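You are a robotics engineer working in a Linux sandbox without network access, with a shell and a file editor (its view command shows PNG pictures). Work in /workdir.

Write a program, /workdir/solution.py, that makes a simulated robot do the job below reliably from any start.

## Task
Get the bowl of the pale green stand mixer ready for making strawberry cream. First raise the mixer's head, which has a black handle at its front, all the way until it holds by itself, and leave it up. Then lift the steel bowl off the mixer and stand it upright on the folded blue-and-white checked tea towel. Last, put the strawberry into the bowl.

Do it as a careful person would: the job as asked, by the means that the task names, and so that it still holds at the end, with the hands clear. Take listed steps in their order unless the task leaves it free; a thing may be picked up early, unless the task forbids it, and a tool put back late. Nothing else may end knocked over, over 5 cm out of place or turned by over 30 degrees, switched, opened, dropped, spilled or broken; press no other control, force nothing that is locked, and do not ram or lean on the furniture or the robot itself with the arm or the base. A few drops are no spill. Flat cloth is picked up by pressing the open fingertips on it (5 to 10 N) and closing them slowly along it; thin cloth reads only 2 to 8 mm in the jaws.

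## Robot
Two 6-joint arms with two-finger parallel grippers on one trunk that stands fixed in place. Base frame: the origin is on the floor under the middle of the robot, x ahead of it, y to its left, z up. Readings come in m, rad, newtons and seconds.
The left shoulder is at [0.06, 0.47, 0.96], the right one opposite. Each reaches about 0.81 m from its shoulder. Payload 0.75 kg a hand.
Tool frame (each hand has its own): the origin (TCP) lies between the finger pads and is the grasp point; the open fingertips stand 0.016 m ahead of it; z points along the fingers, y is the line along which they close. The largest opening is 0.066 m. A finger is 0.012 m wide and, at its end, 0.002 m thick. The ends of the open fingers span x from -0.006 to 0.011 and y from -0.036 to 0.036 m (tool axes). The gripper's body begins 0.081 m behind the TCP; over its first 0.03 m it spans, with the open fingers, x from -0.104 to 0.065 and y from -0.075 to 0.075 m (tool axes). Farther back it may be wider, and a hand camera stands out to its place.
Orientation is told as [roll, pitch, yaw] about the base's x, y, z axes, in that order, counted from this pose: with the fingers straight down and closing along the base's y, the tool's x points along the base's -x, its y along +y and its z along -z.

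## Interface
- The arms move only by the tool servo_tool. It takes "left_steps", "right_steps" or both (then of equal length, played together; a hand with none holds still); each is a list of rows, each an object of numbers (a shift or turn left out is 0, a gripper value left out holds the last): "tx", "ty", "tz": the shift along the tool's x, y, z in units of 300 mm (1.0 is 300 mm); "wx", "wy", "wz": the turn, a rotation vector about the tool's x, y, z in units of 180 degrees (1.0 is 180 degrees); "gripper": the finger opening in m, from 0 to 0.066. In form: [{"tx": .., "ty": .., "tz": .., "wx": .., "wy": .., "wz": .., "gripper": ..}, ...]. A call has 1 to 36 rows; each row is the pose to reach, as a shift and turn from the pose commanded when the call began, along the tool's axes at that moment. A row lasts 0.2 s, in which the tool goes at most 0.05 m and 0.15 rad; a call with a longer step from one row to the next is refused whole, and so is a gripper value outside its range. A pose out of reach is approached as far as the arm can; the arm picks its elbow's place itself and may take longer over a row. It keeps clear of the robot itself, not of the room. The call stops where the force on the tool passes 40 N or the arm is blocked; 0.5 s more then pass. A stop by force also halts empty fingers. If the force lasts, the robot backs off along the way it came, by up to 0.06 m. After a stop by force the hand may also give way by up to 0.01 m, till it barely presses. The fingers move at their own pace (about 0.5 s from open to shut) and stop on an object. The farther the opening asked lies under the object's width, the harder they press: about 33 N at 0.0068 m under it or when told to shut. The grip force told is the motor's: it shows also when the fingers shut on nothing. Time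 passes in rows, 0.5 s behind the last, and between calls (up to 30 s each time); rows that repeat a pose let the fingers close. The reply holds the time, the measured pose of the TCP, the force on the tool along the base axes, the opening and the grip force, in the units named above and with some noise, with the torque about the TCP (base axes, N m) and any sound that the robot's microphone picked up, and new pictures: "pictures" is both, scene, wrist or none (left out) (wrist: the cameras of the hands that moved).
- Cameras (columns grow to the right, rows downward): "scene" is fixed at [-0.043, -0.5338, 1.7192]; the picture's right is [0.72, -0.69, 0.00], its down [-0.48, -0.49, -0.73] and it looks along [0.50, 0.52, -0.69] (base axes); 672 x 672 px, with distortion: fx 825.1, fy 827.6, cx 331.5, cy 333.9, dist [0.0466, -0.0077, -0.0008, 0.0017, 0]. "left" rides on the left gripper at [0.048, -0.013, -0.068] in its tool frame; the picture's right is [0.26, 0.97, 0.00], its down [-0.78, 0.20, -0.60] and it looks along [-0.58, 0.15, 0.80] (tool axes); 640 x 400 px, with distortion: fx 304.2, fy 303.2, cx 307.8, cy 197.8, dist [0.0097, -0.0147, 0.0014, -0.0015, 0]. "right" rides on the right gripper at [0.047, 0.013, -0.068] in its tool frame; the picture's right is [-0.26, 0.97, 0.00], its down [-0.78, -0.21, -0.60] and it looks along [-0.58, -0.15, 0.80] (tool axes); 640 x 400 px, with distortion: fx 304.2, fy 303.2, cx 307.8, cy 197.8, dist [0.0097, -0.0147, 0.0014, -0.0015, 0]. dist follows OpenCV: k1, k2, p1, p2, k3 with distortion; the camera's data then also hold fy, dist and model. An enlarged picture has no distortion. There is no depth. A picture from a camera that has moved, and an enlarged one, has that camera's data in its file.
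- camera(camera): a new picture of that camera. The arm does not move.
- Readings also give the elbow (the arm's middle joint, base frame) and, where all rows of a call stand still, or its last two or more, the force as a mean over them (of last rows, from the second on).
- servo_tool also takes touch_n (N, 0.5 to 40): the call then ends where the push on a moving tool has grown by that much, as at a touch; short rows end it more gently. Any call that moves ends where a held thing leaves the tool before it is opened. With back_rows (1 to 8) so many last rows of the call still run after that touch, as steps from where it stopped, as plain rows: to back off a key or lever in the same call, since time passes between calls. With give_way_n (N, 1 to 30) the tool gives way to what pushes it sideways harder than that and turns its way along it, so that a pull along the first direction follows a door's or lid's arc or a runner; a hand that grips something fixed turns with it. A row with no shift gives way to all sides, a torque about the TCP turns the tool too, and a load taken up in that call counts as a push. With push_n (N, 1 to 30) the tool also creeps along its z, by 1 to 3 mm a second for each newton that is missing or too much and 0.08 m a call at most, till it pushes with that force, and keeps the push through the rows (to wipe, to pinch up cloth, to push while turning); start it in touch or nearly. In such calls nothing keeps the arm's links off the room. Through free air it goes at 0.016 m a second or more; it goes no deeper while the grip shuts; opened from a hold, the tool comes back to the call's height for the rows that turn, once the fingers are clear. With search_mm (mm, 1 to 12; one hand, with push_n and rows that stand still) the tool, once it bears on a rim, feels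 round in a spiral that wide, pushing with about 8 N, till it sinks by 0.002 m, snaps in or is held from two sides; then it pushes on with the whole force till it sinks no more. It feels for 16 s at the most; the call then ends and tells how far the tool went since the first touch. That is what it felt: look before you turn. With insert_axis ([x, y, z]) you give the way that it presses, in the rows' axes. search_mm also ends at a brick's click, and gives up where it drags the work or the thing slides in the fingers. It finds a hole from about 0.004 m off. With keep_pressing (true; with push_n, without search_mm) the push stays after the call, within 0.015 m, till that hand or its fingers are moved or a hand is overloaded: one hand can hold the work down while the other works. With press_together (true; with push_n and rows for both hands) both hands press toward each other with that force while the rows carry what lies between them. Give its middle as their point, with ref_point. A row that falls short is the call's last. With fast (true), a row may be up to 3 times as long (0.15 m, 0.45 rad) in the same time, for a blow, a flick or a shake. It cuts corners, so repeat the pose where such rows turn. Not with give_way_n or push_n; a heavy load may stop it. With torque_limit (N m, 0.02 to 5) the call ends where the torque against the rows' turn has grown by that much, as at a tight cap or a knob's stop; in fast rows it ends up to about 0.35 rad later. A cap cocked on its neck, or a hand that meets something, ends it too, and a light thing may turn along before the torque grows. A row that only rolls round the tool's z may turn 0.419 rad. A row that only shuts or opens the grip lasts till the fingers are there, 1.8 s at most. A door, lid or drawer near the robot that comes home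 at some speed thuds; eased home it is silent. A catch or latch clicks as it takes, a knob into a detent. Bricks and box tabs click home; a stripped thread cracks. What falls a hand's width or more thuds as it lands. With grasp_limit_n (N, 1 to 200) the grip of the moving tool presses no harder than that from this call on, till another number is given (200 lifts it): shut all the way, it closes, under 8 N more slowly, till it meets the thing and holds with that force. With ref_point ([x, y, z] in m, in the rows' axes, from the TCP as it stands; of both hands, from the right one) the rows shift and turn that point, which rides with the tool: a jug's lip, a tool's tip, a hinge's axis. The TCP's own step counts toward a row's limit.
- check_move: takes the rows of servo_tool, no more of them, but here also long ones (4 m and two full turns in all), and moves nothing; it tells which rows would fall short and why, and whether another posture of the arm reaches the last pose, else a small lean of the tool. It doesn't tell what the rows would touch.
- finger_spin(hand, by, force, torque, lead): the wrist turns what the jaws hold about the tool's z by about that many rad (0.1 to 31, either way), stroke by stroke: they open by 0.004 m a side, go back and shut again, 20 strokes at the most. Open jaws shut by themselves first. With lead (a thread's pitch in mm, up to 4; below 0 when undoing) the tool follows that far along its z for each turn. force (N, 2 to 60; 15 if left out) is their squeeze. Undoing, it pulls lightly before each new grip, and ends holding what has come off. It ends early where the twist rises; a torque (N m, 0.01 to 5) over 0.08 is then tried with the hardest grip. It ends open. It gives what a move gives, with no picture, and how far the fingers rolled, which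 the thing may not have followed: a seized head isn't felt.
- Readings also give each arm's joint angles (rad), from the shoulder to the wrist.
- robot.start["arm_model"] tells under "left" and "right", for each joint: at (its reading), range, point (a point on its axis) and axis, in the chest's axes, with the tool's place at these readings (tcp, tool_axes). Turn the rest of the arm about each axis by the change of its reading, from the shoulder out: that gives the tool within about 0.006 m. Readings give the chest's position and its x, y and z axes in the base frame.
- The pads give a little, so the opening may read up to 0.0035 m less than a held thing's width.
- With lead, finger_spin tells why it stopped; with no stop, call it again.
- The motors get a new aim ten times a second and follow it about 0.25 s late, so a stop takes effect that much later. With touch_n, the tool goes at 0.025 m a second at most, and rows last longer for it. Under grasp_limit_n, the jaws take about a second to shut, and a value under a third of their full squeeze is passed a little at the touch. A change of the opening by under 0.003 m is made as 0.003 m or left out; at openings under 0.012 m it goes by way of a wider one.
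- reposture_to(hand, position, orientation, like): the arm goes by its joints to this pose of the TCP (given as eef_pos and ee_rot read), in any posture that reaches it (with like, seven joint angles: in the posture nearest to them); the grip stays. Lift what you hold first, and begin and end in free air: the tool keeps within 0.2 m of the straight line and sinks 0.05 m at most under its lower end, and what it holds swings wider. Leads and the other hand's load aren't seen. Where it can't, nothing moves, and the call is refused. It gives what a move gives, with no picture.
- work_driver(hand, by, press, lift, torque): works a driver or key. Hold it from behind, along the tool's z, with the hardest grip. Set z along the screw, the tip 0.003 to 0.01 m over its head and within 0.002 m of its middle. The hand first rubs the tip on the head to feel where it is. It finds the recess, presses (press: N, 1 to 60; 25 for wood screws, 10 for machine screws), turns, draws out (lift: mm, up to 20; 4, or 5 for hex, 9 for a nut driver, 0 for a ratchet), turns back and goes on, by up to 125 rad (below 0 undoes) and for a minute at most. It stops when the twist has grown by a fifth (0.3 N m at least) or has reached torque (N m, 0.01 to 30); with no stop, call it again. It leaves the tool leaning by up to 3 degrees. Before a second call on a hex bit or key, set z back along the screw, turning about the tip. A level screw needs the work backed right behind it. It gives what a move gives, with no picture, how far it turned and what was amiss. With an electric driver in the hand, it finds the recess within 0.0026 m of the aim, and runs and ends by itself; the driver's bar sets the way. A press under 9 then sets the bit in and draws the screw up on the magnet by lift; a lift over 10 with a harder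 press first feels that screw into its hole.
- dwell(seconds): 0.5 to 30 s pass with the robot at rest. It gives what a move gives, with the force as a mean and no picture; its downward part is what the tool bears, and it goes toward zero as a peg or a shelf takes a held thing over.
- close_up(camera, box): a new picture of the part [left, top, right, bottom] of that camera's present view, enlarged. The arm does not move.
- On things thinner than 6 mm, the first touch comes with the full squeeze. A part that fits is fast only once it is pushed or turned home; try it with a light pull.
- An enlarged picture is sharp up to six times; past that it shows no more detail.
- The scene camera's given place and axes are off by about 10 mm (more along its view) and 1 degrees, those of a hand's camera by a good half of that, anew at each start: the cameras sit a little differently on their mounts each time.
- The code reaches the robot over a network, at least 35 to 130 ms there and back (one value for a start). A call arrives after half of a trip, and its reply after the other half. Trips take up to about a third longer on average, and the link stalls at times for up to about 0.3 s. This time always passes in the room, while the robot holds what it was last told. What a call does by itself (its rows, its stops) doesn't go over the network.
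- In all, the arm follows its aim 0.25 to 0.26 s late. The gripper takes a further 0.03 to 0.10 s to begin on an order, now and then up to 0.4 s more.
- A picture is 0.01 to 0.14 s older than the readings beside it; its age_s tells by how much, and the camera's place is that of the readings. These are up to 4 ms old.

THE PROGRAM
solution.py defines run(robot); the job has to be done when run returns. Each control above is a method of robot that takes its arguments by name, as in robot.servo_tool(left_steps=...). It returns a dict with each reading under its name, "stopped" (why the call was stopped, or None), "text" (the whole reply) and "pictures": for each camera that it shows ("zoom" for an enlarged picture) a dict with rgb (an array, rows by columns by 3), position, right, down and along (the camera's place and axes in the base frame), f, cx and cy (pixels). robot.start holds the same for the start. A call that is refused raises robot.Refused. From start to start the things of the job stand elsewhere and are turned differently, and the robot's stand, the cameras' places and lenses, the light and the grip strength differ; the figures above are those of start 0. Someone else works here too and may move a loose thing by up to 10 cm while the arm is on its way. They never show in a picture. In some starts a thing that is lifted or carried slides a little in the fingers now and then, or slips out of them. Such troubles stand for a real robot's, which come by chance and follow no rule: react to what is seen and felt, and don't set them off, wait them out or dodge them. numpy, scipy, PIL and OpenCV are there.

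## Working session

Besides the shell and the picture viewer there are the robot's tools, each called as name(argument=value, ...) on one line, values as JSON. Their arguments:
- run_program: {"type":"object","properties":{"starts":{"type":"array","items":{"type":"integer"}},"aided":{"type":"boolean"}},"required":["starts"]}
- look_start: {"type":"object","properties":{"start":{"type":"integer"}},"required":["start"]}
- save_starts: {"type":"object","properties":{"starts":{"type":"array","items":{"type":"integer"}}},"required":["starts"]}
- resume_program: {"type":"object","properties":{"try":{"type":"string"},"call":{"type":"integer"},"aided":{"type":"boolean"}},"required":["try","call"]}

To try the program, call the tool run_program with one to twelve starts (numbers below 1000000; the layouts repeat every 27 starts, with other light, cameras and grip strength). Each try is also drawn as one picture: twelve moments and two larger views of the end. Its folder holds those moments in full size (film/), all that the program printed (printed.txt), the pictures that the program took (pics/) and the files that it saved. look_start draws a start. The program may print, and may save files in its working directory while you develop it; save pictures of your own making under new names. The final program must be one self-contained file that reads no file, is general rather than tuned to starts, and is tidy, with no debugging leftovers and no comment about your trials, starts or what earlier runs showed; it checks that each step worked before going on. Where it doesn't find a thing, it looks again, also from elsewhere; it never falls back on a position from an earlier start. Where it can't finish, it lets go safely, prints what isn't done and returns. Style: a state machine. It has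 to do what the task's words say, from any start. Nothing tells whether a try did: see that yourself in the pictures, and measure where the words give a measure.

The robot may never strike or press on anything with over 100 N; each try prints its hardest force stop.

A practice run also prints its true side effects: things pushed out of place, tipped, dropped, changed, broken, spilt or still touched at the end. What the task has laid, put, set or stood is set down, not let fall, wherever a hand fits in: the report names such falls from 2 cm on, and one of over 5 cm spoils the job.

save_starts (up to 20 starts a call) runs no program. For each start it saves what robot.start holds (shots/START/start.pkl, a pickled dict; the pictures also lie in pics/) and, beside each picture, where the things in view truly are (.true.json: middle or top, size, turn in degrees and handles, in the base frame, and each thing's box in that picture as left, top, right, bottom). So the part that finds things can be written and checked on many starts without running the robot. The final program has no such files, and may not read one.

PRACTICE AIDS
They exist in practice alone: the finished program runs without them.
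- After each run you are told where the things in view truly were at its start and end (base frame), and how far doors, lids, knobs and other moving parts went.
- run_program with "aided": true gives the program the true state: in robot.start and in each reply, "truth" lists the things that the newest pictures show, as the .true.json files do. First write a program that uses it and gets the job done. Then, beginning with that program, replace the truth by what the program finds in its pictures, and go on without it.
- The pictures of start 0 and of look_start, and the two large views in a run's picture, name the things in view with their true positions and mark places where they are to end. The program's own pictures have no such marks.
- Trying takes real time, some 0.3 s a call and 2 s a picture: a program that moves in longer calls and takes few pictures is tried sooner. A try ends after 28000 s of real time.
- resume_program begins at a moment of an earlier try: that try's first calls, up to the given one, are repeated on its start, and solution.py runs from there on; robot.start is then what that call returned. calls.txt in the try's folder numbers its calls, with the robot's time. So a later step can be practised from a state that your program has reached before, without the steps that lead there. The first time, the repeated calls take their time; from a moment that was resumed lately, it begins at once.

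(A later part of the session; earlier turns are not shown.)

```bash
open('e_world.py', 'w').write(s)

s = open('z_dev.py').read()
a = s.index('    def look(s'); b = s.index('    def dump(')
s = s[:a] + '''    def look(s, name, things=LANDMARKS):
        before = {k: a.tool for k, a in s.arms.items()}
        view, ok = Job.look(s, name, things); f = LAST[0]; M = s.true_mixer()
        d = gap(before[name], s.arms[name].tool) if name != 'scene' else f.x
        print(f'  look#{s.robot.n}', name, ok, ' '.join(f'{k}:{f.found[k]}/{f.tried[k]}' for k in f.found), 'shift', (d[:3]*1e3).round(1), np.degrees(d[3:]).round(1), '|z|', norm(f.z).round(1), '' if M is None else 'mixer err '+str((gap(M, inv(s.estimate.base))*1e3).round()[[0, 1, 2, 5]]))
        s.draw(s.pic, f.view, f.outlines(f.view), name); return view, ok
    def true(s):
        T, M = s.robot.truth, s.true_mixer()
        if M is None: return ''
        out = f"head {T['stand mixer head']['now']}"
        if 'mixer bowl' in T:
            b = T['mixer bowl']; yaw = b['yaw']*DEG - azimuth(M[:3, 0]); c = placed(inv(M), b['centre']) - 0.0185*heading(yaw)
            out += f" bowl {(c*1e3).round().astype(int)} tilt {b['tilt']} yaw {(yaw/DEG - 90 + 180) % 360 - 180:.0f} foot {b['foot_top_z'][0]}"
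        for k in ('folded tea towel', 'hulled strawberry'):
            if k in T: out += f" {k.split()[-1]} {(placed(inv(M), T[k]['centre'])*1e3).round().astype(int)}"
        return out
    def move_bowl(s, way, tolerance):
        Job.move_bowl(s, way, tolerance); print('* moved', s.true(), 'nominal', (s.hold.bowl()[:3, 3]*1e3).round(), 'load', (s.hold.arm.load*1e3).round())
    def let_go(s):
        print('* let go', s.true()); Job.let_go(s)
''' + s[b:]
s = s.replace('''{k.split()[-1]: v['now'] if k.endswith('head') else v['centre'] + [v.get('tilt')] for k, v in T.items() if k.split()[-1] in ('head', 'bowl', 'strawberry')} if T else '')''', "s.true())")
s = s.replace("(RimGrip, HandleGrip)", "(RimGrip, HandleGrip, BerryGrip)")
s = s.replace("        try: return state()\n        except Trouble as e: print('   TROUBLE', e); raise\n", "        if state.__name__ == STOP_AT: return None\n        return state()\n")
s = s.replace("class DevJob(Job):", '''LAST = [None]; STOP_AT = None
_efit = Estimate.fit
def efit(s, *a):
    r = _efit(s, *a); LAST[0] = r[0]; return r
Estimate.fit = efit
def traced(name, fmt):
    f = globals()[name]
    def g(*a):
        r = f(*a); print('*', name, None if r is None else fmt(r)); return r
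    globals()[name] = g
mm = lambda v: (np.asarray(v)*1e3).round().astype(int)
traced('find_head', lambda a: round(a/DEG, 1)); traced('find_towel', lambda t: (mm(t[:2, 3]), round(azimuth(t[:3, 0])/DEG))); traced('find_berry', mm)
traced('fit_bowl', lambda b: f'mid {mm(placed(b, [0, 0, -.075]))} foot {mm(placed(b, [0, 0, -.15]))} tilt {np.arccos(min(b[2, 2], 1))/DEG:.1f}')
_rg = Planner.rim_grip
def rg(s):
    g, q, goal = _rg(s); print('* rim_grip', g.arm.side, round(g.bearing/DEG), round(g.tilt/DEG), g.flip, round(g.lean/DEG), mm(goal[:3, 3]), round(azimuth(goal[:3, 0])/DEG)); return g, q, goal
Planner.rim_grip = rg
_bg = Planner.berry_grip
def bg(s):
    g, q = _bg(s); print('* berry_grip', g.arm.side, 'tilt', round(np.arccos(-g.axes[2, 2])/DEG), 'goal', mm(g.goal[:3, 3]), round(np.arccos(-g.goal[2, 2])/DEG), q.round(1), g.above.round(1)); return g, q
Planner.berry_grip = bg
_sh = World.set_head
class DevJob(Job):
    def push_handle(s, *a):
        Job.push_handle(s, *a); print('from', round(s.world.angle/DEG, 1))''')
s = s.replace("if not hasattr(a, 'straight'): a.straight = STRAIGHT_ELBOW; a.sag = a.sag - droop(a.reading)", "if not hasattr(a, 'straight'): a.straight = STRAIGHT_ELBOW; a.sag = a.sag - droop(a.reading)\n        a.__dict__.setdefault('least_opening', 0.0); a.__dict__.setdefault('oriented', a.side == D.get('hold', (0, 0))[1])")
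s = s.replace("    if 'hold' in D: s.hold", "    s.hold = None\n    if 'hold' in D: s.hold")
open('z_dev.py', 'w').write(s)
E
sed -i 's/#|==|look#|TROUBLE|\\\*/#|==|look#|Trouble|Done|Not done|\\*/' ../s2.sh; cat ../s2.sh; ./build.sh dev && python p4.py 2>&1 | tail -5
```

```text
#!/bin/bash
/workdir/show.sh $1 ${2:-170} | sed -E "s/\['stopped in row ([0-9]+): FORCE'\]/STOP\1/" | paste -sd' ' | sed -E 's/ +(#|==|look#|Trouble|Done|Not done|\*)/\n\1/g; s/ +/ /g; s/([0-9]\.[0-9]{3})[0-9]{5,}/\1/g'
11 right b 285 t 50 -1 lean 0 goal [18.  3.] 30 over -84 -10 entry 12 carry 20 [0.5 0.3 1.6 0.7 0.4 2.2] 1.6
    drop left -4 [ -19.   17. -111.] tilt 30 -55 room 1 [-0.6  0.7  0.9 -0.   1.   0. ] 14 0.9
    drop left -4 [ -22.    6. -111.] tilt 30 -51 room 0 [-0.7  0.7  0.8  0.3  1.1 -0.6] 14 0.9
    pick left 39 [ 382. -148. -214.] tilt 40 [-1.   0.7  1.3 -0.   0.4  0.1] 6 0.0
    pick right 8 [ 382. -148. -214.] tilt 0 [ 0.8  0.6  1.4  0.   1.2 -0. ] 225 0.4
```

run_program(starts=[11,0,3,7], aided=true)

```text
start 11: the program ran to its end; ended at 282 s after 116 calls; force stops 17, the hardest at 40 N; side effects: none; picture: runs/027_start11/film.png
truly, at the start (base frame, m): stand mixer head middle [0.708, -0.056, 1.036], turned to -0.0 degrees (shut 0.0, open 50.0); mixer bowl middle [0.663, -0.126, 0.866], turned -45.0 degrees; folded tea towel middle [0.58, 0.127, 0.758], turned -45.0 degrees; hulled strawberry middle [0.421, -0.133, 0.768], turned -112.0 degrees
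truly, at the end (base frame, m): stand mixer head middle [0.766, 0.003, 1.111], turned to 49.0 degrees (shut 0.0, open 50.0); mixer bowl middle [0.58, 0.095, 0.842], turned -17.0 degrees; folded tea towel middle [0.58, 0.127, 0.758], turned -45.0 degrees; hulled strawberry middle [0.421, -0.133, 0.768], turned -112.0 degrees; stand mixer beater middle [0.647, -0.117, 1.071], turned to 0.1 degrees (shut 0.0, open 180.0)
truly, parts that move: stand mixer head turns from 0 (shut) to 50 (open) degrees: -0 at the start, -0 to 49 on the way, 49 at the end; stand mixer beater turns from 0 (shut) to 180 (open) degrees: 0 at the start, 0 to 0.1 on the way, 0.1 at the end; stand mixer speed dial turns from 0 (shut) to 120 (open) degrees: 0 at the start, 0 to 0 on the way, 0 at the end

start 0: the program ran to its end; ended at 371 s after 139 calls; force stops 0; side effects: none; picture: runs/027_start0/film.png
truly, at the start (base frame, m): stand mixer head middle [0.672, -0.02, 1.036], turned to -0.0 degrees (shut 0.0, open 50.0); mixer bowl middle [0.628, -0.091, 0.866], turned -45.0 degrees; folded tea towel middle [0.544, 0.163, 0.758], turned -45.0 degrees; hulled strawberry middle [0.311, -0.115, 0.768], turned -101.0 degrees
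truly, at the end (base frame, m): stand mixer head middle [0.733, 0.04, 1.112], turned to 49.9 degrees (shut 0.0, open 50.0); mixer bowl middle [0.565, 0.169, 0.842], turned -2.0 degrees; folded tea towel middle [0.545, 0.163, 0.758], turned -45.0 degrees; hulled strawberry middle [0.57, 0.181, 0.791], turned -72.0 degrees
truly, parts that move: stand mixer head turns from 0 (shut) to 50 (open) degrees: -0 at the start, -0 to 50 on the way, 49.9 at the end; stand mixer beater turns from 0 (shut) to 180 (open) degrees: 0 at the start, 0 to 0.1 on the way, 0.1 at the end; stand mixer speed dial turns from 0 (shut) to 120 (open) degrees: 0 at the start, 0 to 0 on the way, 0 at the end

start 3: the program ran to its end; ended at 97 s after 57 calls; force stops 1, the hardest at 40 N; side effects: none; picture: runs/027_start3/film.png
truly, at the start (base frame, m): stand mixer head middle [0.637, -0.056, 1.036], turned to -0.0 degrees (shut 0.0, open 50.0); mixer bowl middle [0.593, -0.126, 0.866], turned -45.0 degrees; folded tea towel middle [0.509, 0.127, 0.758], turned -45.0 degrees; hulled strawberry middle [0.39, -0.134, 0.768], turned 94.0 degrees
truly, at the end (base frame, m): stand mixer head middle [0.695, 0.003, 1.111], turned to 48.7 degrees (shut 0.0, open 50.0); mixer bowl middle [0.593, -0.126, 0.866], turned -45.0 degrees; folded tea towel middle [0.509, 0.127, 0.758], turned -45.0 degrees; stand mixer beater middle [0.576, -0.117, 1.07], turned to 0.0 degrees (shut 0.0, open 180.0)
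truly, parts that move: stand mixer head turns from 0 (shut) to 50 (open) degrees: -0 at the start, -0 to 50 on the way, 48.7 at the end; stand mixer beater turns from 0 (shut) to 180 (open) degrees: 0 at the start, 0 to 0 on the way, 0 at the end; stand mixer speed dial turns from 0 (shut) to 120 (open) degrees: 0 at the start, 0 to 0 on the way, 0 at the end

start 7: the program ran to its end; ended at 221 s after 109 calls; force stops 1, the hardest at 40 N; side effects: none; picture: runs/027_start7/film.png
truly, at the start (base frame, m): stand mixer head middle [0.64, 0.261, 1.036], turned to -0.0 degrees (shut 0.0, open 50.0); mixer bowl middle [0.658, 0.18, 0.866], turned 0.0 degrees; folded tea towel middle [0.42, 0.3, 0.758], turned 0.0 degrees; hulled strawberry middle [0.407, -0.042, 0.768], turned -152.0 degrees
truly, at the end (base frame, m): stand mixer head middle [0.64, 0.346, 1.112], turned to 50.0 degrees (shut 0.0, open 50.0); mixer bowl middle [0.441, 0.304, 0.842], turned 5.0 degrees; folded tea towel middle [0.42, 0.3, 0.758], turned 0.0 degrees; hulled strawberry middle [0.442, 0.314, 0.791], turned -74.0 degrees
truly, parts that move: stand mixer head turns from 0 (shut) to 50 (open) degrees: -0 at the start, -0 to 50 on the way, 50 at the end; stand mixer beater turns from 0 (shut) to 180 (open) degrees: 0 at the start, 0 to 0 on the way, 0 at the end; stand mixer speed dial turns from 0 (shut) to 120 (open) degrees: 0 at the start, 0 to 0 on the way, 0 at the end
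```

```bash
cd /workdir && cat > s3.sh <<'E'
#!/bin/bash
# events only (no single calls), from a state on
sed -n "/== ${2:-find_mixer}/,\$p" /workdir/runs/$1/log.txt | grep -vE '^ +#[0-9]+ t=|^from|lead' | sed -E 's/np\.[a-z0-9]+//g; s/array//g; s/ +/ /g' | cut -c1-${3:-190}
E
chmod +x s3.sh; ./s3.sh 027_start3 check_head; echo; ./s3.sh 027_start11 raise_head
```

```text
== check_head call 37 cpu 4 head 48.7 bowl [ 205 0 -116] tilt 0 yaw 0 foot 0.79 towel [ 86 -220 -224] strawberry [ 354 -120 -214]
 look#38 scene True rim:33/34 foot:17/21 shift [-0.5 0.1 -0.7] [-0.1 0. -0. ] |z| 0.3 mixer err [-6. 7. -5. 16.]
* find_head 48.7
== check_bowl call 38 cpu 5 head 48.7 bowl [ 205 0 -116] tilt 0 yaw 0 foot 0.79 towel [ 86 -220 -224] strawberry [ 354 -120 -214]
 look#39 scene True head:106/115 handle:37/40 foot:13/21 shift [-0.1 4.1 -0.3] [-0.1 -0. 0. ] |z| 0.6 mixer err [-6. 7. -5. 14.]
* find_towel (([ 89, -219]), 0)
 look#40 scene True head:109/114 handle:38/40 foot:12/21 shift [-0.1 2.1 0. ] [-0. -0. 0.] |z| 0.3 mixer err [-6. 7. -5. 13.]
* fit_bowl mid [ 207 1 -117] foot [ 207 1 -192] tilt 0.0
* find_towel (([ 89, -219]), 0)
== grasp_bowl call 40 cpu 6 head 48.7 bowl [ 205 0 -116] tilt 0 yaw 0 foot 0.79 towel [ 86 -220 -224] strawberry [ 354 -120 -214]
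* rim_grip right 15 -50 1 0 [ 89 -219 -66] 30
Trouble: the right arm refused a move: row 1 steps farther than a row can; nothing moved.
== recover call 41 cpu 12 head 48.7 bowl [ 205 0 -116] tilt 0 yaw 0 foot 0.79 towel [ 86 -220 -224] strawberry [ 354 -120 -214]
== check_bowl call 41 cpu 12 head 48.7 bowl [ 205 0 -116] tilt 0 yaw 0 foot 0.79 towel [ 86 -220 -224] strawberry [ 354 -120 -214]
 look#42 scene True head:141/162 handle:38/40 foot:14/23 shift [-0.1 1.5 -0.6] [-0.1 0. 0. ] |z| 0.3 mixer err [-6. 7. -5. 12.]
* find_towel (([ 89, -219]), 0)
 look#43 scene True head:143/162 handle:38/40 foot:17/24 shift [-0.1 0.8 -0.2] [-0. 0. 0.] |z| 0.2 mixer err [-6. 7. -5. 11.]
* fit_bowl mid [ 205 1 -117] foot [ 204 1 -192] tilt 0.4
* find_towel (([ 89, -219]), 0)
== grasp_bowl call 43 cpu 13 head 48.7 bowl [ 205 0 -116] tilt 0 yaw 0 foot 0.79 towel [ 86 -220 -224] strawberry [ 354 -120 -214]
* rim_grip right 15 -50 1 0 [ 89 -219 -66] 30
Trouble: the right arm refused a move: row 1 steps farther than a row can; nothing moved.
== recover call 43 cpu 20 head 48.7 bowl [ 205 0 -116] tilt 0 yaw 0 foot 0.79 towel [ 86 -220 -224] strawberry [ 354 -120 -214]
== check_bowl call 43 cpu 20 head 48.7 bowl [ 205 0 -116] tilt 0 yaw 0 foot 0.79 towel [ 86 -220 -224] strawberry [ 354 -120 -214]
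 look#44 scene True head:144/162 handle:37/40 foot:20/24 shift [-0. 0.5 -0.2] [-0. 0. -0.] |z| 0.2 mixer err [-6. 7. -5. 11.]
* find_towel (([ 89, -219]), 0)
 look#45 scene True head:144/162 handle:38/40 foot:19/24 shift [-0.1 0.3 -0.1] [-0. 0. -0.] |z| 0.2 mixer err [-6. 7. -5. 11.]
* fit_bowl mid [ 204 1 -117] foot [ 204 1 -192] tilt 0.4
* find_towel (([ 89, -219]), 0)
== grasp_bowl call 45 cpu 21 head 48.7 bowl [ 205 0 -116] tilt 0 yaw 0 foot 0.79 towel [ 86 -220 -224] strawberry [ 354 -120 -214]
* rim_grip right 15 -50 1 0 [ 89 -219 -66] 30
Trouble: the right arm refused a move: row 1 steps farther than a row can; nothing moved.
== recover call 45 cpu 26 head 48.7 bowl [ 205 0 -116] tilt 0 yaw 0 foot 0.79 towel [ 86 -220 -224] strawberry [ 354 -120 -214]
== check_bowl call 45 cpu 26 head 48.7 bowl [ 205 0 -116] tilt 0 yaw 0 foot 0.79 towel [ 86 -220 -224] strawberry [ 354 -120 -214]
 look#46 scene True head:138/162 handle:37/40 foot:19/24 shift [-0.1 0.4 -0.1] [-0. 0. 0.] |z| 0.1 mixer err [-6. 7. -5. 11.]
* find_towel (([ 89, -219]), 0)
 look#47 scene True head:142/162 handle:37/40 foot:21/24 shift [-0. 0.3 0. ] [-0. -0. 0.] |z| 0.1 mixer err [-6. 7. -5. 11.]
* fit_bowl mid [ 204 1 -117] foot [ 204 1 -192] tilt 0.4
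* find_towel (([ 89, -219]), 0)
== grasp_bowl call 47 cpu 28 head 48.7 bowl [ 205 0 -116] tilt 0 yaw 0 foot 0.79 towel [ 86 -220 -224] strawberry [ 354 -120 -214]
* rim_grip right 15 -50 1 0 [ 89 -219 -66] 30
Trouble: the right arm refused a move: row 1 steps farther than a row can; nothing moved.
== recover call 47 cpu 34 head 48.7 bowl [ 205 0 -116] tilt 0 yaw 0 foot 0.79 towel [ 86 -220 -224] strawberry [ 354 -120 -214]
== check_bowl call 47 cpu 34 head 48.7 bowl [ 205 0 -116] tilt 0 yaw 0 foot 0.79 towel [ 86 -220 -224] strawberry [ 354 -120 -214]
 look#48 scene True head:143/162 handle:37/40 foot:20/24 shift [-0.1 0.2 0. ] [-0. -0. 0.] |z| 0.1 mixer err [-6. 7. -5. 11.]
* find_towel (([ 89, -219]), 0)
 look#49 scene True head:142/162 handle:37/40 foot:20/24 shift [-0. 0.2 -0. ] [-0. 0. 0.] |z| 0.1 mixer err [-6. 7. -5. 11.]
* fit_bowl mid [ 204 1 -117] foot [ 204 1 -192] tilt 0.4
* find_towel (([ 89, -219]), 0)
== grasp_bowl call 49 cpu 35 head 48.7 bowl [ 205 0 -116] tilt 0 yaw 0 foot 0.79 towel [ 86 -220 -224] strawberry [ 354 -120 -214]
* rim_grip right 15 -50 1 0 [ 89 -219 -66] 30
Trouble: the right arm refused a move: row 1 steps farther than a row can; nothing moved.
== recover call 49 cpu 41 head 48.7 bowl [ 205 0 -116] tilt 0 yaw 0 foot 0.79 towel [ 86 -220 -224] strawberry [ 354 -120 -214]
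== check_bowl call 49 cpu 41 head 48.7 bowl [ 205 0 -116] tilt 0 yaw 0 foot 0.79 towel [ 86 -220 -224] strawberry [ 354 -120 -214]
 look#50 scene True head:142/162 handle:37/40 foot:20/24 shift [-0.1 -0.1 -0. ] [-0. -0. -0.] |z| 0.1 mixer err [-6. 7. -4. 11.]
* find_towel (([ 89, -219]), 0)
 look#51 scene True head:145/162 handle:37/40 foot:21/24 shift [-0.1 0. 0. ] [-0. 0. -0.] |z| 0.1 mixer err [-6. 7. -4. 11.]
* fit_bowl mid [ 204 1 -117] foot [ 204 1 -192] tilt 0.4
* find_towel (([ 89, -219]), 0)
== finish call 51 cpu 42 head 48.7 bowl [ 205 0 -116] tilt 0 yaw 0 foot 0.79 towel [ 86 -220 -224] strawberry [ 354 -120 -214]
Trouble: the right arm refused a move: row 1 steps farther than a row can; nothing moved.
== report call 51 cpu 42 head 48.7 bowl [ 205 0 -116] tilt 0 yaw 0 foot 0.79 towel [ 86 -220 -224] strawberry [ 354 -120 -214]
Not done: the bowl does not stand on the towel; the strawberry is not in the bowl.

== raise_head call 11 cpu 4 head -0.0 bowl [ 206 -1 -116] tilt 0 yaw 0 foot 0.79 towel [ 86 -220 -224] strawberry [ 382 -148 -214]
* let go head 48.3 bowl [ 205 0 -116] tilt 0 yaw 0 foot 0.79 towel [ 86 -220 -224] strawberry [ 382 -148 -214]
== check_head call 43 cpu 4 head 48.8 bowl [ 205 0 -116] tilt 0 yaw 0 foot 0.79 towel [ 86 -220 -224] strawberry [ 382 -148 -214]
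 look#44 scene True rim:83/90 foot:19/27 shift [-1.1 -0. -0.1] [-0. -0.1 -0.1] |z| 0.4 mixer err [ 13. -4. -0. -15.]
* find_head 48.1
== check_bowl call 44 cpu 5 head 48.8 bowl [ 205 0 -116] tilt 0 yaw 0 foot 0.79 towel [ 86 -220 -224] strawberry [ 382 -148 -214]
 look#45 scene True head:131/139 handle:32/40 foot:19/26 shift [-4.1 2.8 -0.2] [-0.1 -0.1 -0.2] |z| 0.6 mixer err [ 12. -1. -0. -11.]
* find_towel (([ 83, -220]), 0)
 look#46 scene True head:134/139 handle:32/40 foot:20/26 shift [-1.3 1.3 -0. ] [-0.1 -0. -0.1] |z| 0.3 mixer err [11. -1. -0. -9.]
* fit_bowl mid [ 205 0 -117] foot [ 205 0 -192] tilt 0.2
* find_towel (([ 83, -220]), 0)
== grasp_bowl call 46 cpu 5 head 48.8 bowl [ 205 0 -116] tilt 0 yaw 0 foot 0.79 towel [ 86 -220 -224] strawberry [ 382 -148 -214]
* rim_grip right 285 50 -1 0 [ 112 -215 -66] 30
 look#48 right True rim:20/23 foot:13/17 shift [-1.6 0.9 2.2] [ 0.2 0.4 -0.2] |z| 0.6 mixer err [11. -1. 1. -9.]
== carry_bowl call 52 cpu 7 head 48.8 bowl [ 216 -4 -115] tilt 2 yaw -6 foot 0.789 towel [ 86 -220 -224] strawberry [ 382 -148 -214]
* moved head 48.9 bowl [ 224 -18 -114] tilt 9 yaw -8 foot 0.771 towel [ 86 -220 -224] strawberry [ 382 -148 -214] nominal [206. -5. -25.] load [ 2. -61. 0. 5. 8. -24.]
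Trouble: the right arm was stopped.
== recover call 64 cpu 7 head 49.0 bowl [ 216 -62 -114] tilt 11 yaw -1 foot 0.771 towel [ 86 -220 -224] strawberry [ 382 -148 -214]
== stand_bowl call 64 cpu 7 head 49.0 bowl [ 216 -62 -114] tilt 11 yaw -1 foot 0.771 towel [ 86 -220 -224] strawberry [ 382 -148 -214]
* let go head 49.0 bowl [ 209 -52 -115] tilt 2 yaw 3 foot 0.785 towel [ 86 -220 -224] strawberry [ 382 -148 -214]
== check_bowl call 70 cpu 7 head 49.0 bowl [ 207 -50 -116] tilt 0 yaw 3 foot 0.791 towel [ 86 -220 -224] strawberry [ 382 -148 -214]
 look#71 scene True head:130/138 handle:34/40 foot:19/25 shift [-0.1 0.7 -0.1] [-0. 0. -0.1] |z| 0.4 mixer err [10. -1. 1. -8.]
* find_towel (([ 83, -220]), 0)
 look#72 scene True head:130/138 handle:34/40 foot:19/25 shift [-0. 0.5 -0.1] [-0. 0. -0.1] |z| 0.3 mixer err [10. -0. 1. -7.]
* fit_bowl mid [ 208 -50 -117] foot [ 208 -50 -192] tilt 0.1
* find_towel (([ 83, -220]), 0)
== grasp_bowl call 72 cpu 8 head 49.0 bowl [ 207 -50 -116] tilt 0 yaw 3 foot 0.791 towel [ 86 -220 -224] strawberry [ 382 -148 -214]
* rim_grip right 285 50 -1 0 [ 114 -214 -66] 21
 look#74 right True rim:19/22 foot:7/9 shift [-0.5 -0.6 0.5] [ 0. 0. -0.] |z| 0.4 mixer err [10. -1. 0. -7.]
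== carry_bowl call 78 cpu 9 head 49.0 bowl [ 214 -52 -114] tilt 4 yaw -1 foot 0.782 towel [ 86 -220 -224] strawberry [ 382 -148 -214]
* moved head 49.0 bowl [ 217 -64 -109] tilt 11 yaw -3 foot 0.774 towel [ 86 -220 -224] strawberry [ 382 -148 -214] nominal [207. -49. -10.] load [ -0. -22. -6. -12. 6. -14.]
* moved head 49.0 bowl [ 129 -223 -113] tilt 10 yaw 13 foot 0.772 towel [ 86 -220 -224] strawberry [ 382 -148 -214] nominal [ 114. -214. -15.] load [ -5. -16. -17. 12. 1. -31.]
== aim_bowl call 86 cpu 9 head 49.0 bowl [ 129 -223 -113] tilt 10 yaw 13 foot 0.772 towel [ 86 -220 -224] strawberry [ 382 -148 -214]
 look#87 scene True head:131/138 handle:34/40 foot:13/20 shift [-0.2 0.6 0. ] [-0. 0. -0.1] |z| 0.3 mixer err [10. -0. 1. -6.]
* fit_bowl mid [ 127 -223 -108] foot [ 129 -236 -182] tilt 10.3
* find_towel (([ 83, -220]), 0)
* moved head 49.0 bowl [ 118 -214 -120] tilt 0 yaw 28 foot 0.786 towel [ 86 -220 -224] strawberry [ 382 -148 -214] nominal [ 118. -215. -44.] load [ -2. -23. 14. 7. 15. -26.]
== stand_bowl call 95 cpu 9 head 49.0 bowl [ 118 -214 -120] tilt 0 yaw 28 foot 0.786 towel [ 86 -220 -224] strawberry [ 382 -148 -214]
* let go head 49.0 bowl [ 117 -216 -139] tilt 2 yaw 27 foot 0.764 towel [ 86 -220 -224] strawberry [ 382 -148 -214]
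== check_bowl call 103 cpu 10 head 49.0 bowl [ 117 -214 -140] tilt 0 yaw 28 foot 0.767 towel [ 86 -220 -224] strawberry [ 382 -148 -214]
 look#104 scene True head:131/138 handle:34/40 foot:14/19 shift [0. 0.5 0. ] [-0. 0. -0.] |z| 0.2 mixer err [10. -0. 1. -5.]
* fit_bowl mid [ 117 -213 -141] foot [ 117 -212 -216] tilt 0.3
* find_towel (([ 83, -220]), 0)
== check_berry call 104 cpu 10 head 49.0 bowl [ 117 -214 -140] tilt 0 yaw 28 foot 0.767 towel [ 86 -220 -224] strawberry [ 382 -148 -214]
 look#105 scene True head:131/138 handle:34/40 rim:83/88 foot:14/19 shift [ 0.2 0.6 -0. ] [-0. 0. -0.] |z| 0.2 mixer err [10. 0. 1. -5.]
* find_berry [ 377 -153 -215]
== grasp_berry call 105 cpu 10 head 49.0 bowl [ 117 -214 -140] tilt 0 yaw 28 foot 0.767 towel [ 86 -220 -224] strawberry [ 382 -148 -214]
Trouble: no hand can take the strawberry to the bowl.
== recover call 105 cpu 12 head 49.0 bowl [ 117 -214 -140] tilt 0 yaw 28 foot 0.767 towel [ 86 -220 -224] strawberry [ 382 -148 -214]
== check_berry call 105 cpu 12 head 49.0 bowl [ 117 -214 -140] tilt 0 yaw 28 foot 0.767 towel [ 86 -220 -224] strawberry [ 382 -148 -214]
 look#106 scene True head:130/138 handle:34/40 rim:83/88 foot:14/19 shift [0.1 0.4 0.1] [-0. 0. -0.] |z| 0.2 mixer err [10. 0. 1. -5.]
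* find_berry [ 377 -153 -215]
== grasp_berry call 106 cpu 12 head 49.0 bowl [ 117 -214 -140] tilt 0 yaw 28 foot 0.767 towel [ 86 -220 -224] strawberry [ 382 -148 -214]
Trouble: no hand can take the strawberry to the bowl.
== recover call 106 cpu 14 head 49.0 bowl [ 117 -214 -140] tilt 0 yaw 28 foot 0.767 towel [ 86 -220 -224] strawberry [ 382 -148 -214]
== check_berry call 106 cpu 14 head 49.0 bowl [ 117 -214 -140] tilt 0 yaw 28 foot 0.767 towel [ 86 -220 -224] strawberry [ 382 -148 -214]
 look#107 scene True head:132/138 handle:34/40 rim:83/88 foot:14/19 shift [0.1 0.4 0. ] [-0. 0. -0.] |z| 0.1 mixer err [10. 1. 1. -5.]
* find_berry [ 377 -153 -215]
== grasp_berry call 107 cpu 14 head 49.0 bowl [ 117 -214 -140] tilt 0 yaw 28 foot 0.767 towel [ 86 -220 -224] strawberry [ 382 -148 -214]
Trouble: no hand can take the strawberry to the bowl.
== recover call 107 cpu 16 head 49.0 bowl [ 117 -214 -140] tilt 0 yaw 28 foot 0.767 towel [ 86 -220 -224] strawberry [ 382 -148 -214]
== check_berry call 107 cpu 16 head 49.0 bowl [ 117 -214 -140] tilt 0 yaw 28 foot 0.767 towel [ 86 -220 -224] strawberry [ 382 -148 -214]
 look#108 scene True head:131/138 handle:35/40 rim:83/88 foot:14/19 shift [0.1 0.3 0.1] [-0. 0. -0.] |z| 0.1 mixer err [10. 1. 1. -5.]
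* find_berry [ 377 -153 -215]
== grasp_berry call 108 cpu 16 head 49.0 bowl [ 117 -214 -140] tilt 0 yaw 28 foot 0.767 towel [ 86 -220 -224] strawberry [ 382 -148 -214]
Trouble: no hand can take the strawberry to the bowl.
== recover call 108 cpu 18 head 49.0 bowl [ 117 -214 -140] tilt 0 yaw 28 foot 0.767 towel [ 86 -220 -224] strawberry [ 382 -148 -214]
== check_berry call 108 cpu 18 head 49.0 bowl [ 117 -214 -140] tilt 0 yaw 28 foot 0.767 towel [ 86 -220 -224] strawberry [ 382 -148 -214]
 look#109 scene True head:132/138 handle:34/40 rim:83/88 foot:14/19 shift [0.1 0.2 0.1] [-0. 0. -0.] |z| 0.1 mixer err [10. 1. 1. -4.]
* find_berry [ 377 -153 -215]
== grasp_berry call 109 cpu 18 head 49.0 bowl [ 117 -214 -140] tilt 0 yaw 28 foot 0.767 towel [ 86 -220 -224] strawberry [ 382 -148 -214]
Trouble: no hand can take the strawberry to the bowl.
== recover call 109 cpu 19 head 49.0 bowl [ 117 -214 -140] tilt 0 yaw 28 foot 0.767 towel [ 86 -220 -224] strawberry [ 382 -148 -214]
== check_berry call 109 cpu 19 head 49.0 bowl [ 117 -214 -140] tilt 0 yaw 28 foot 0.767 towel [ 86 -220 -224] strawberry [ 382 -148 -214]
 look#110 scene True head:132/138 handle:34/40 rim:83/88 foot:13/19 shift [0.1 0.2 0.1] [-0. 0. -0.] |z| 0.1 mixer err [10. 1. 1. -4.]
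* find_berry [ 377 -153 -215]
== grasp_berry call 110 cpu 20 head 49.0 bowl [ 117 -214 -140] tilt 0 yaw 28 foot 0.767 towel [ 86 -220 -224] strawberry [ 382 -148 -214]
Trouble: no hand can take the strawberry to the bowl.
== recover call 110 cpu 21 head 49.0 bowl [ 117 -214 -140] tilt 0 yaw 28 foot 0.767 towel [ 86 -220 -224] strawberry [ 382 -148 -214]
== check_berry call 110 cpu 21 head 49.0 bowl [ 117 -214 -140] tilt 0 yaw 28 foot 0.767 towel [ 86 -220 -224] strawberry [ 382 -148 -214]
 look#111 scene True head:131/138 handle:34/40 rim:83/88 foot:15/19 shift [0. 0.2 0.1] [-0. 0. -0.] |z| 0.1 mixer err [10. 1. 1. -4.]
* find_berry [ 377 -153 -215]
== grasp_berry call 111 cpu 21 head 49.0 bowl [ 117 -214 -140] tilt 0 yaw 28 foot 0.767 towel [ 86 -220 -224] strawberry [ 382 -148 -214]
Trouble: no hand can take the strawberry to the bowl.
== recover call 111 cpu 23 head 49.0 bowl [ 117 -214 -140] tilt 0 yaw 28 foot 0.767 towel [ 86 -220 -224] strawberry [ 382 -148 -214]
== check_berry call 111 cpu 23 head 49.0 bowl [ 117 -214 -140] tilt 0 yaw 28 foot 0.767 towel [ 86 -220 -224] strawberry [ 382 -148 -214]
 look#112 scene True head:131/138 handle:34/40 rim:83/88 foot:14/19 shift [0. 0.2 0.1] [-0. 0. -0.] |z| 0.1 mixer err [10. 1. 1. -4.]
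* find_berry [ 377 -153 -215]
== grasp_berry call 112 cpu 23 head 49.0 bowl [ 117 -214 -140] tilt 0 yaw 28 foot 0.767 towel [ 86 -220 -224] strawberry [ 382 -148 -214]
Trouble: no hand can take the strawberry to the bowl.
== recover call 112 cpu 25 head 49.0 bowl [ 117 -214 -140] tilt 0 yaw 28 foot 0.767 towel [ 86 -220 -224] strawberry [ 382 -148 -214]
== check_berry call 112 cpu 25 head 49.0 bowl [ 117 -214 -140] tilt 0 yaw 28 foot 0.767 towel [ 86 -220 -224] strawberry [ 382 -148 -214]
 look#113 scene True head:131/138 handle:34/40 rim:83/88 foot:14/19 shift [0. 0.2 0.1] [-0. 0. -0.] |z| 0.1 mixer err [10. 1. 1. -4.]
* find_berry [ 377 -153 -215]
== finish call 113 cpu 25 head 49.0 bowl [ 117 -214 -140] tilt 0 yaw 28 foot 0.767 towel [ 86 -220 -224] strawberry [ 382 -148 -214]
Trouble: the right arm refused a move: row 1 steps farther than a row can; nothing moved.
== report call 115 cpu 26 head 49.0 bowl [ 117 -214 -140] tilt 0 yaw 28 foot 0.767 towel [ 86 -220 -224] strawberry [ 382 -148 -214]
Not done: the strawberry is not in the bowl.
```

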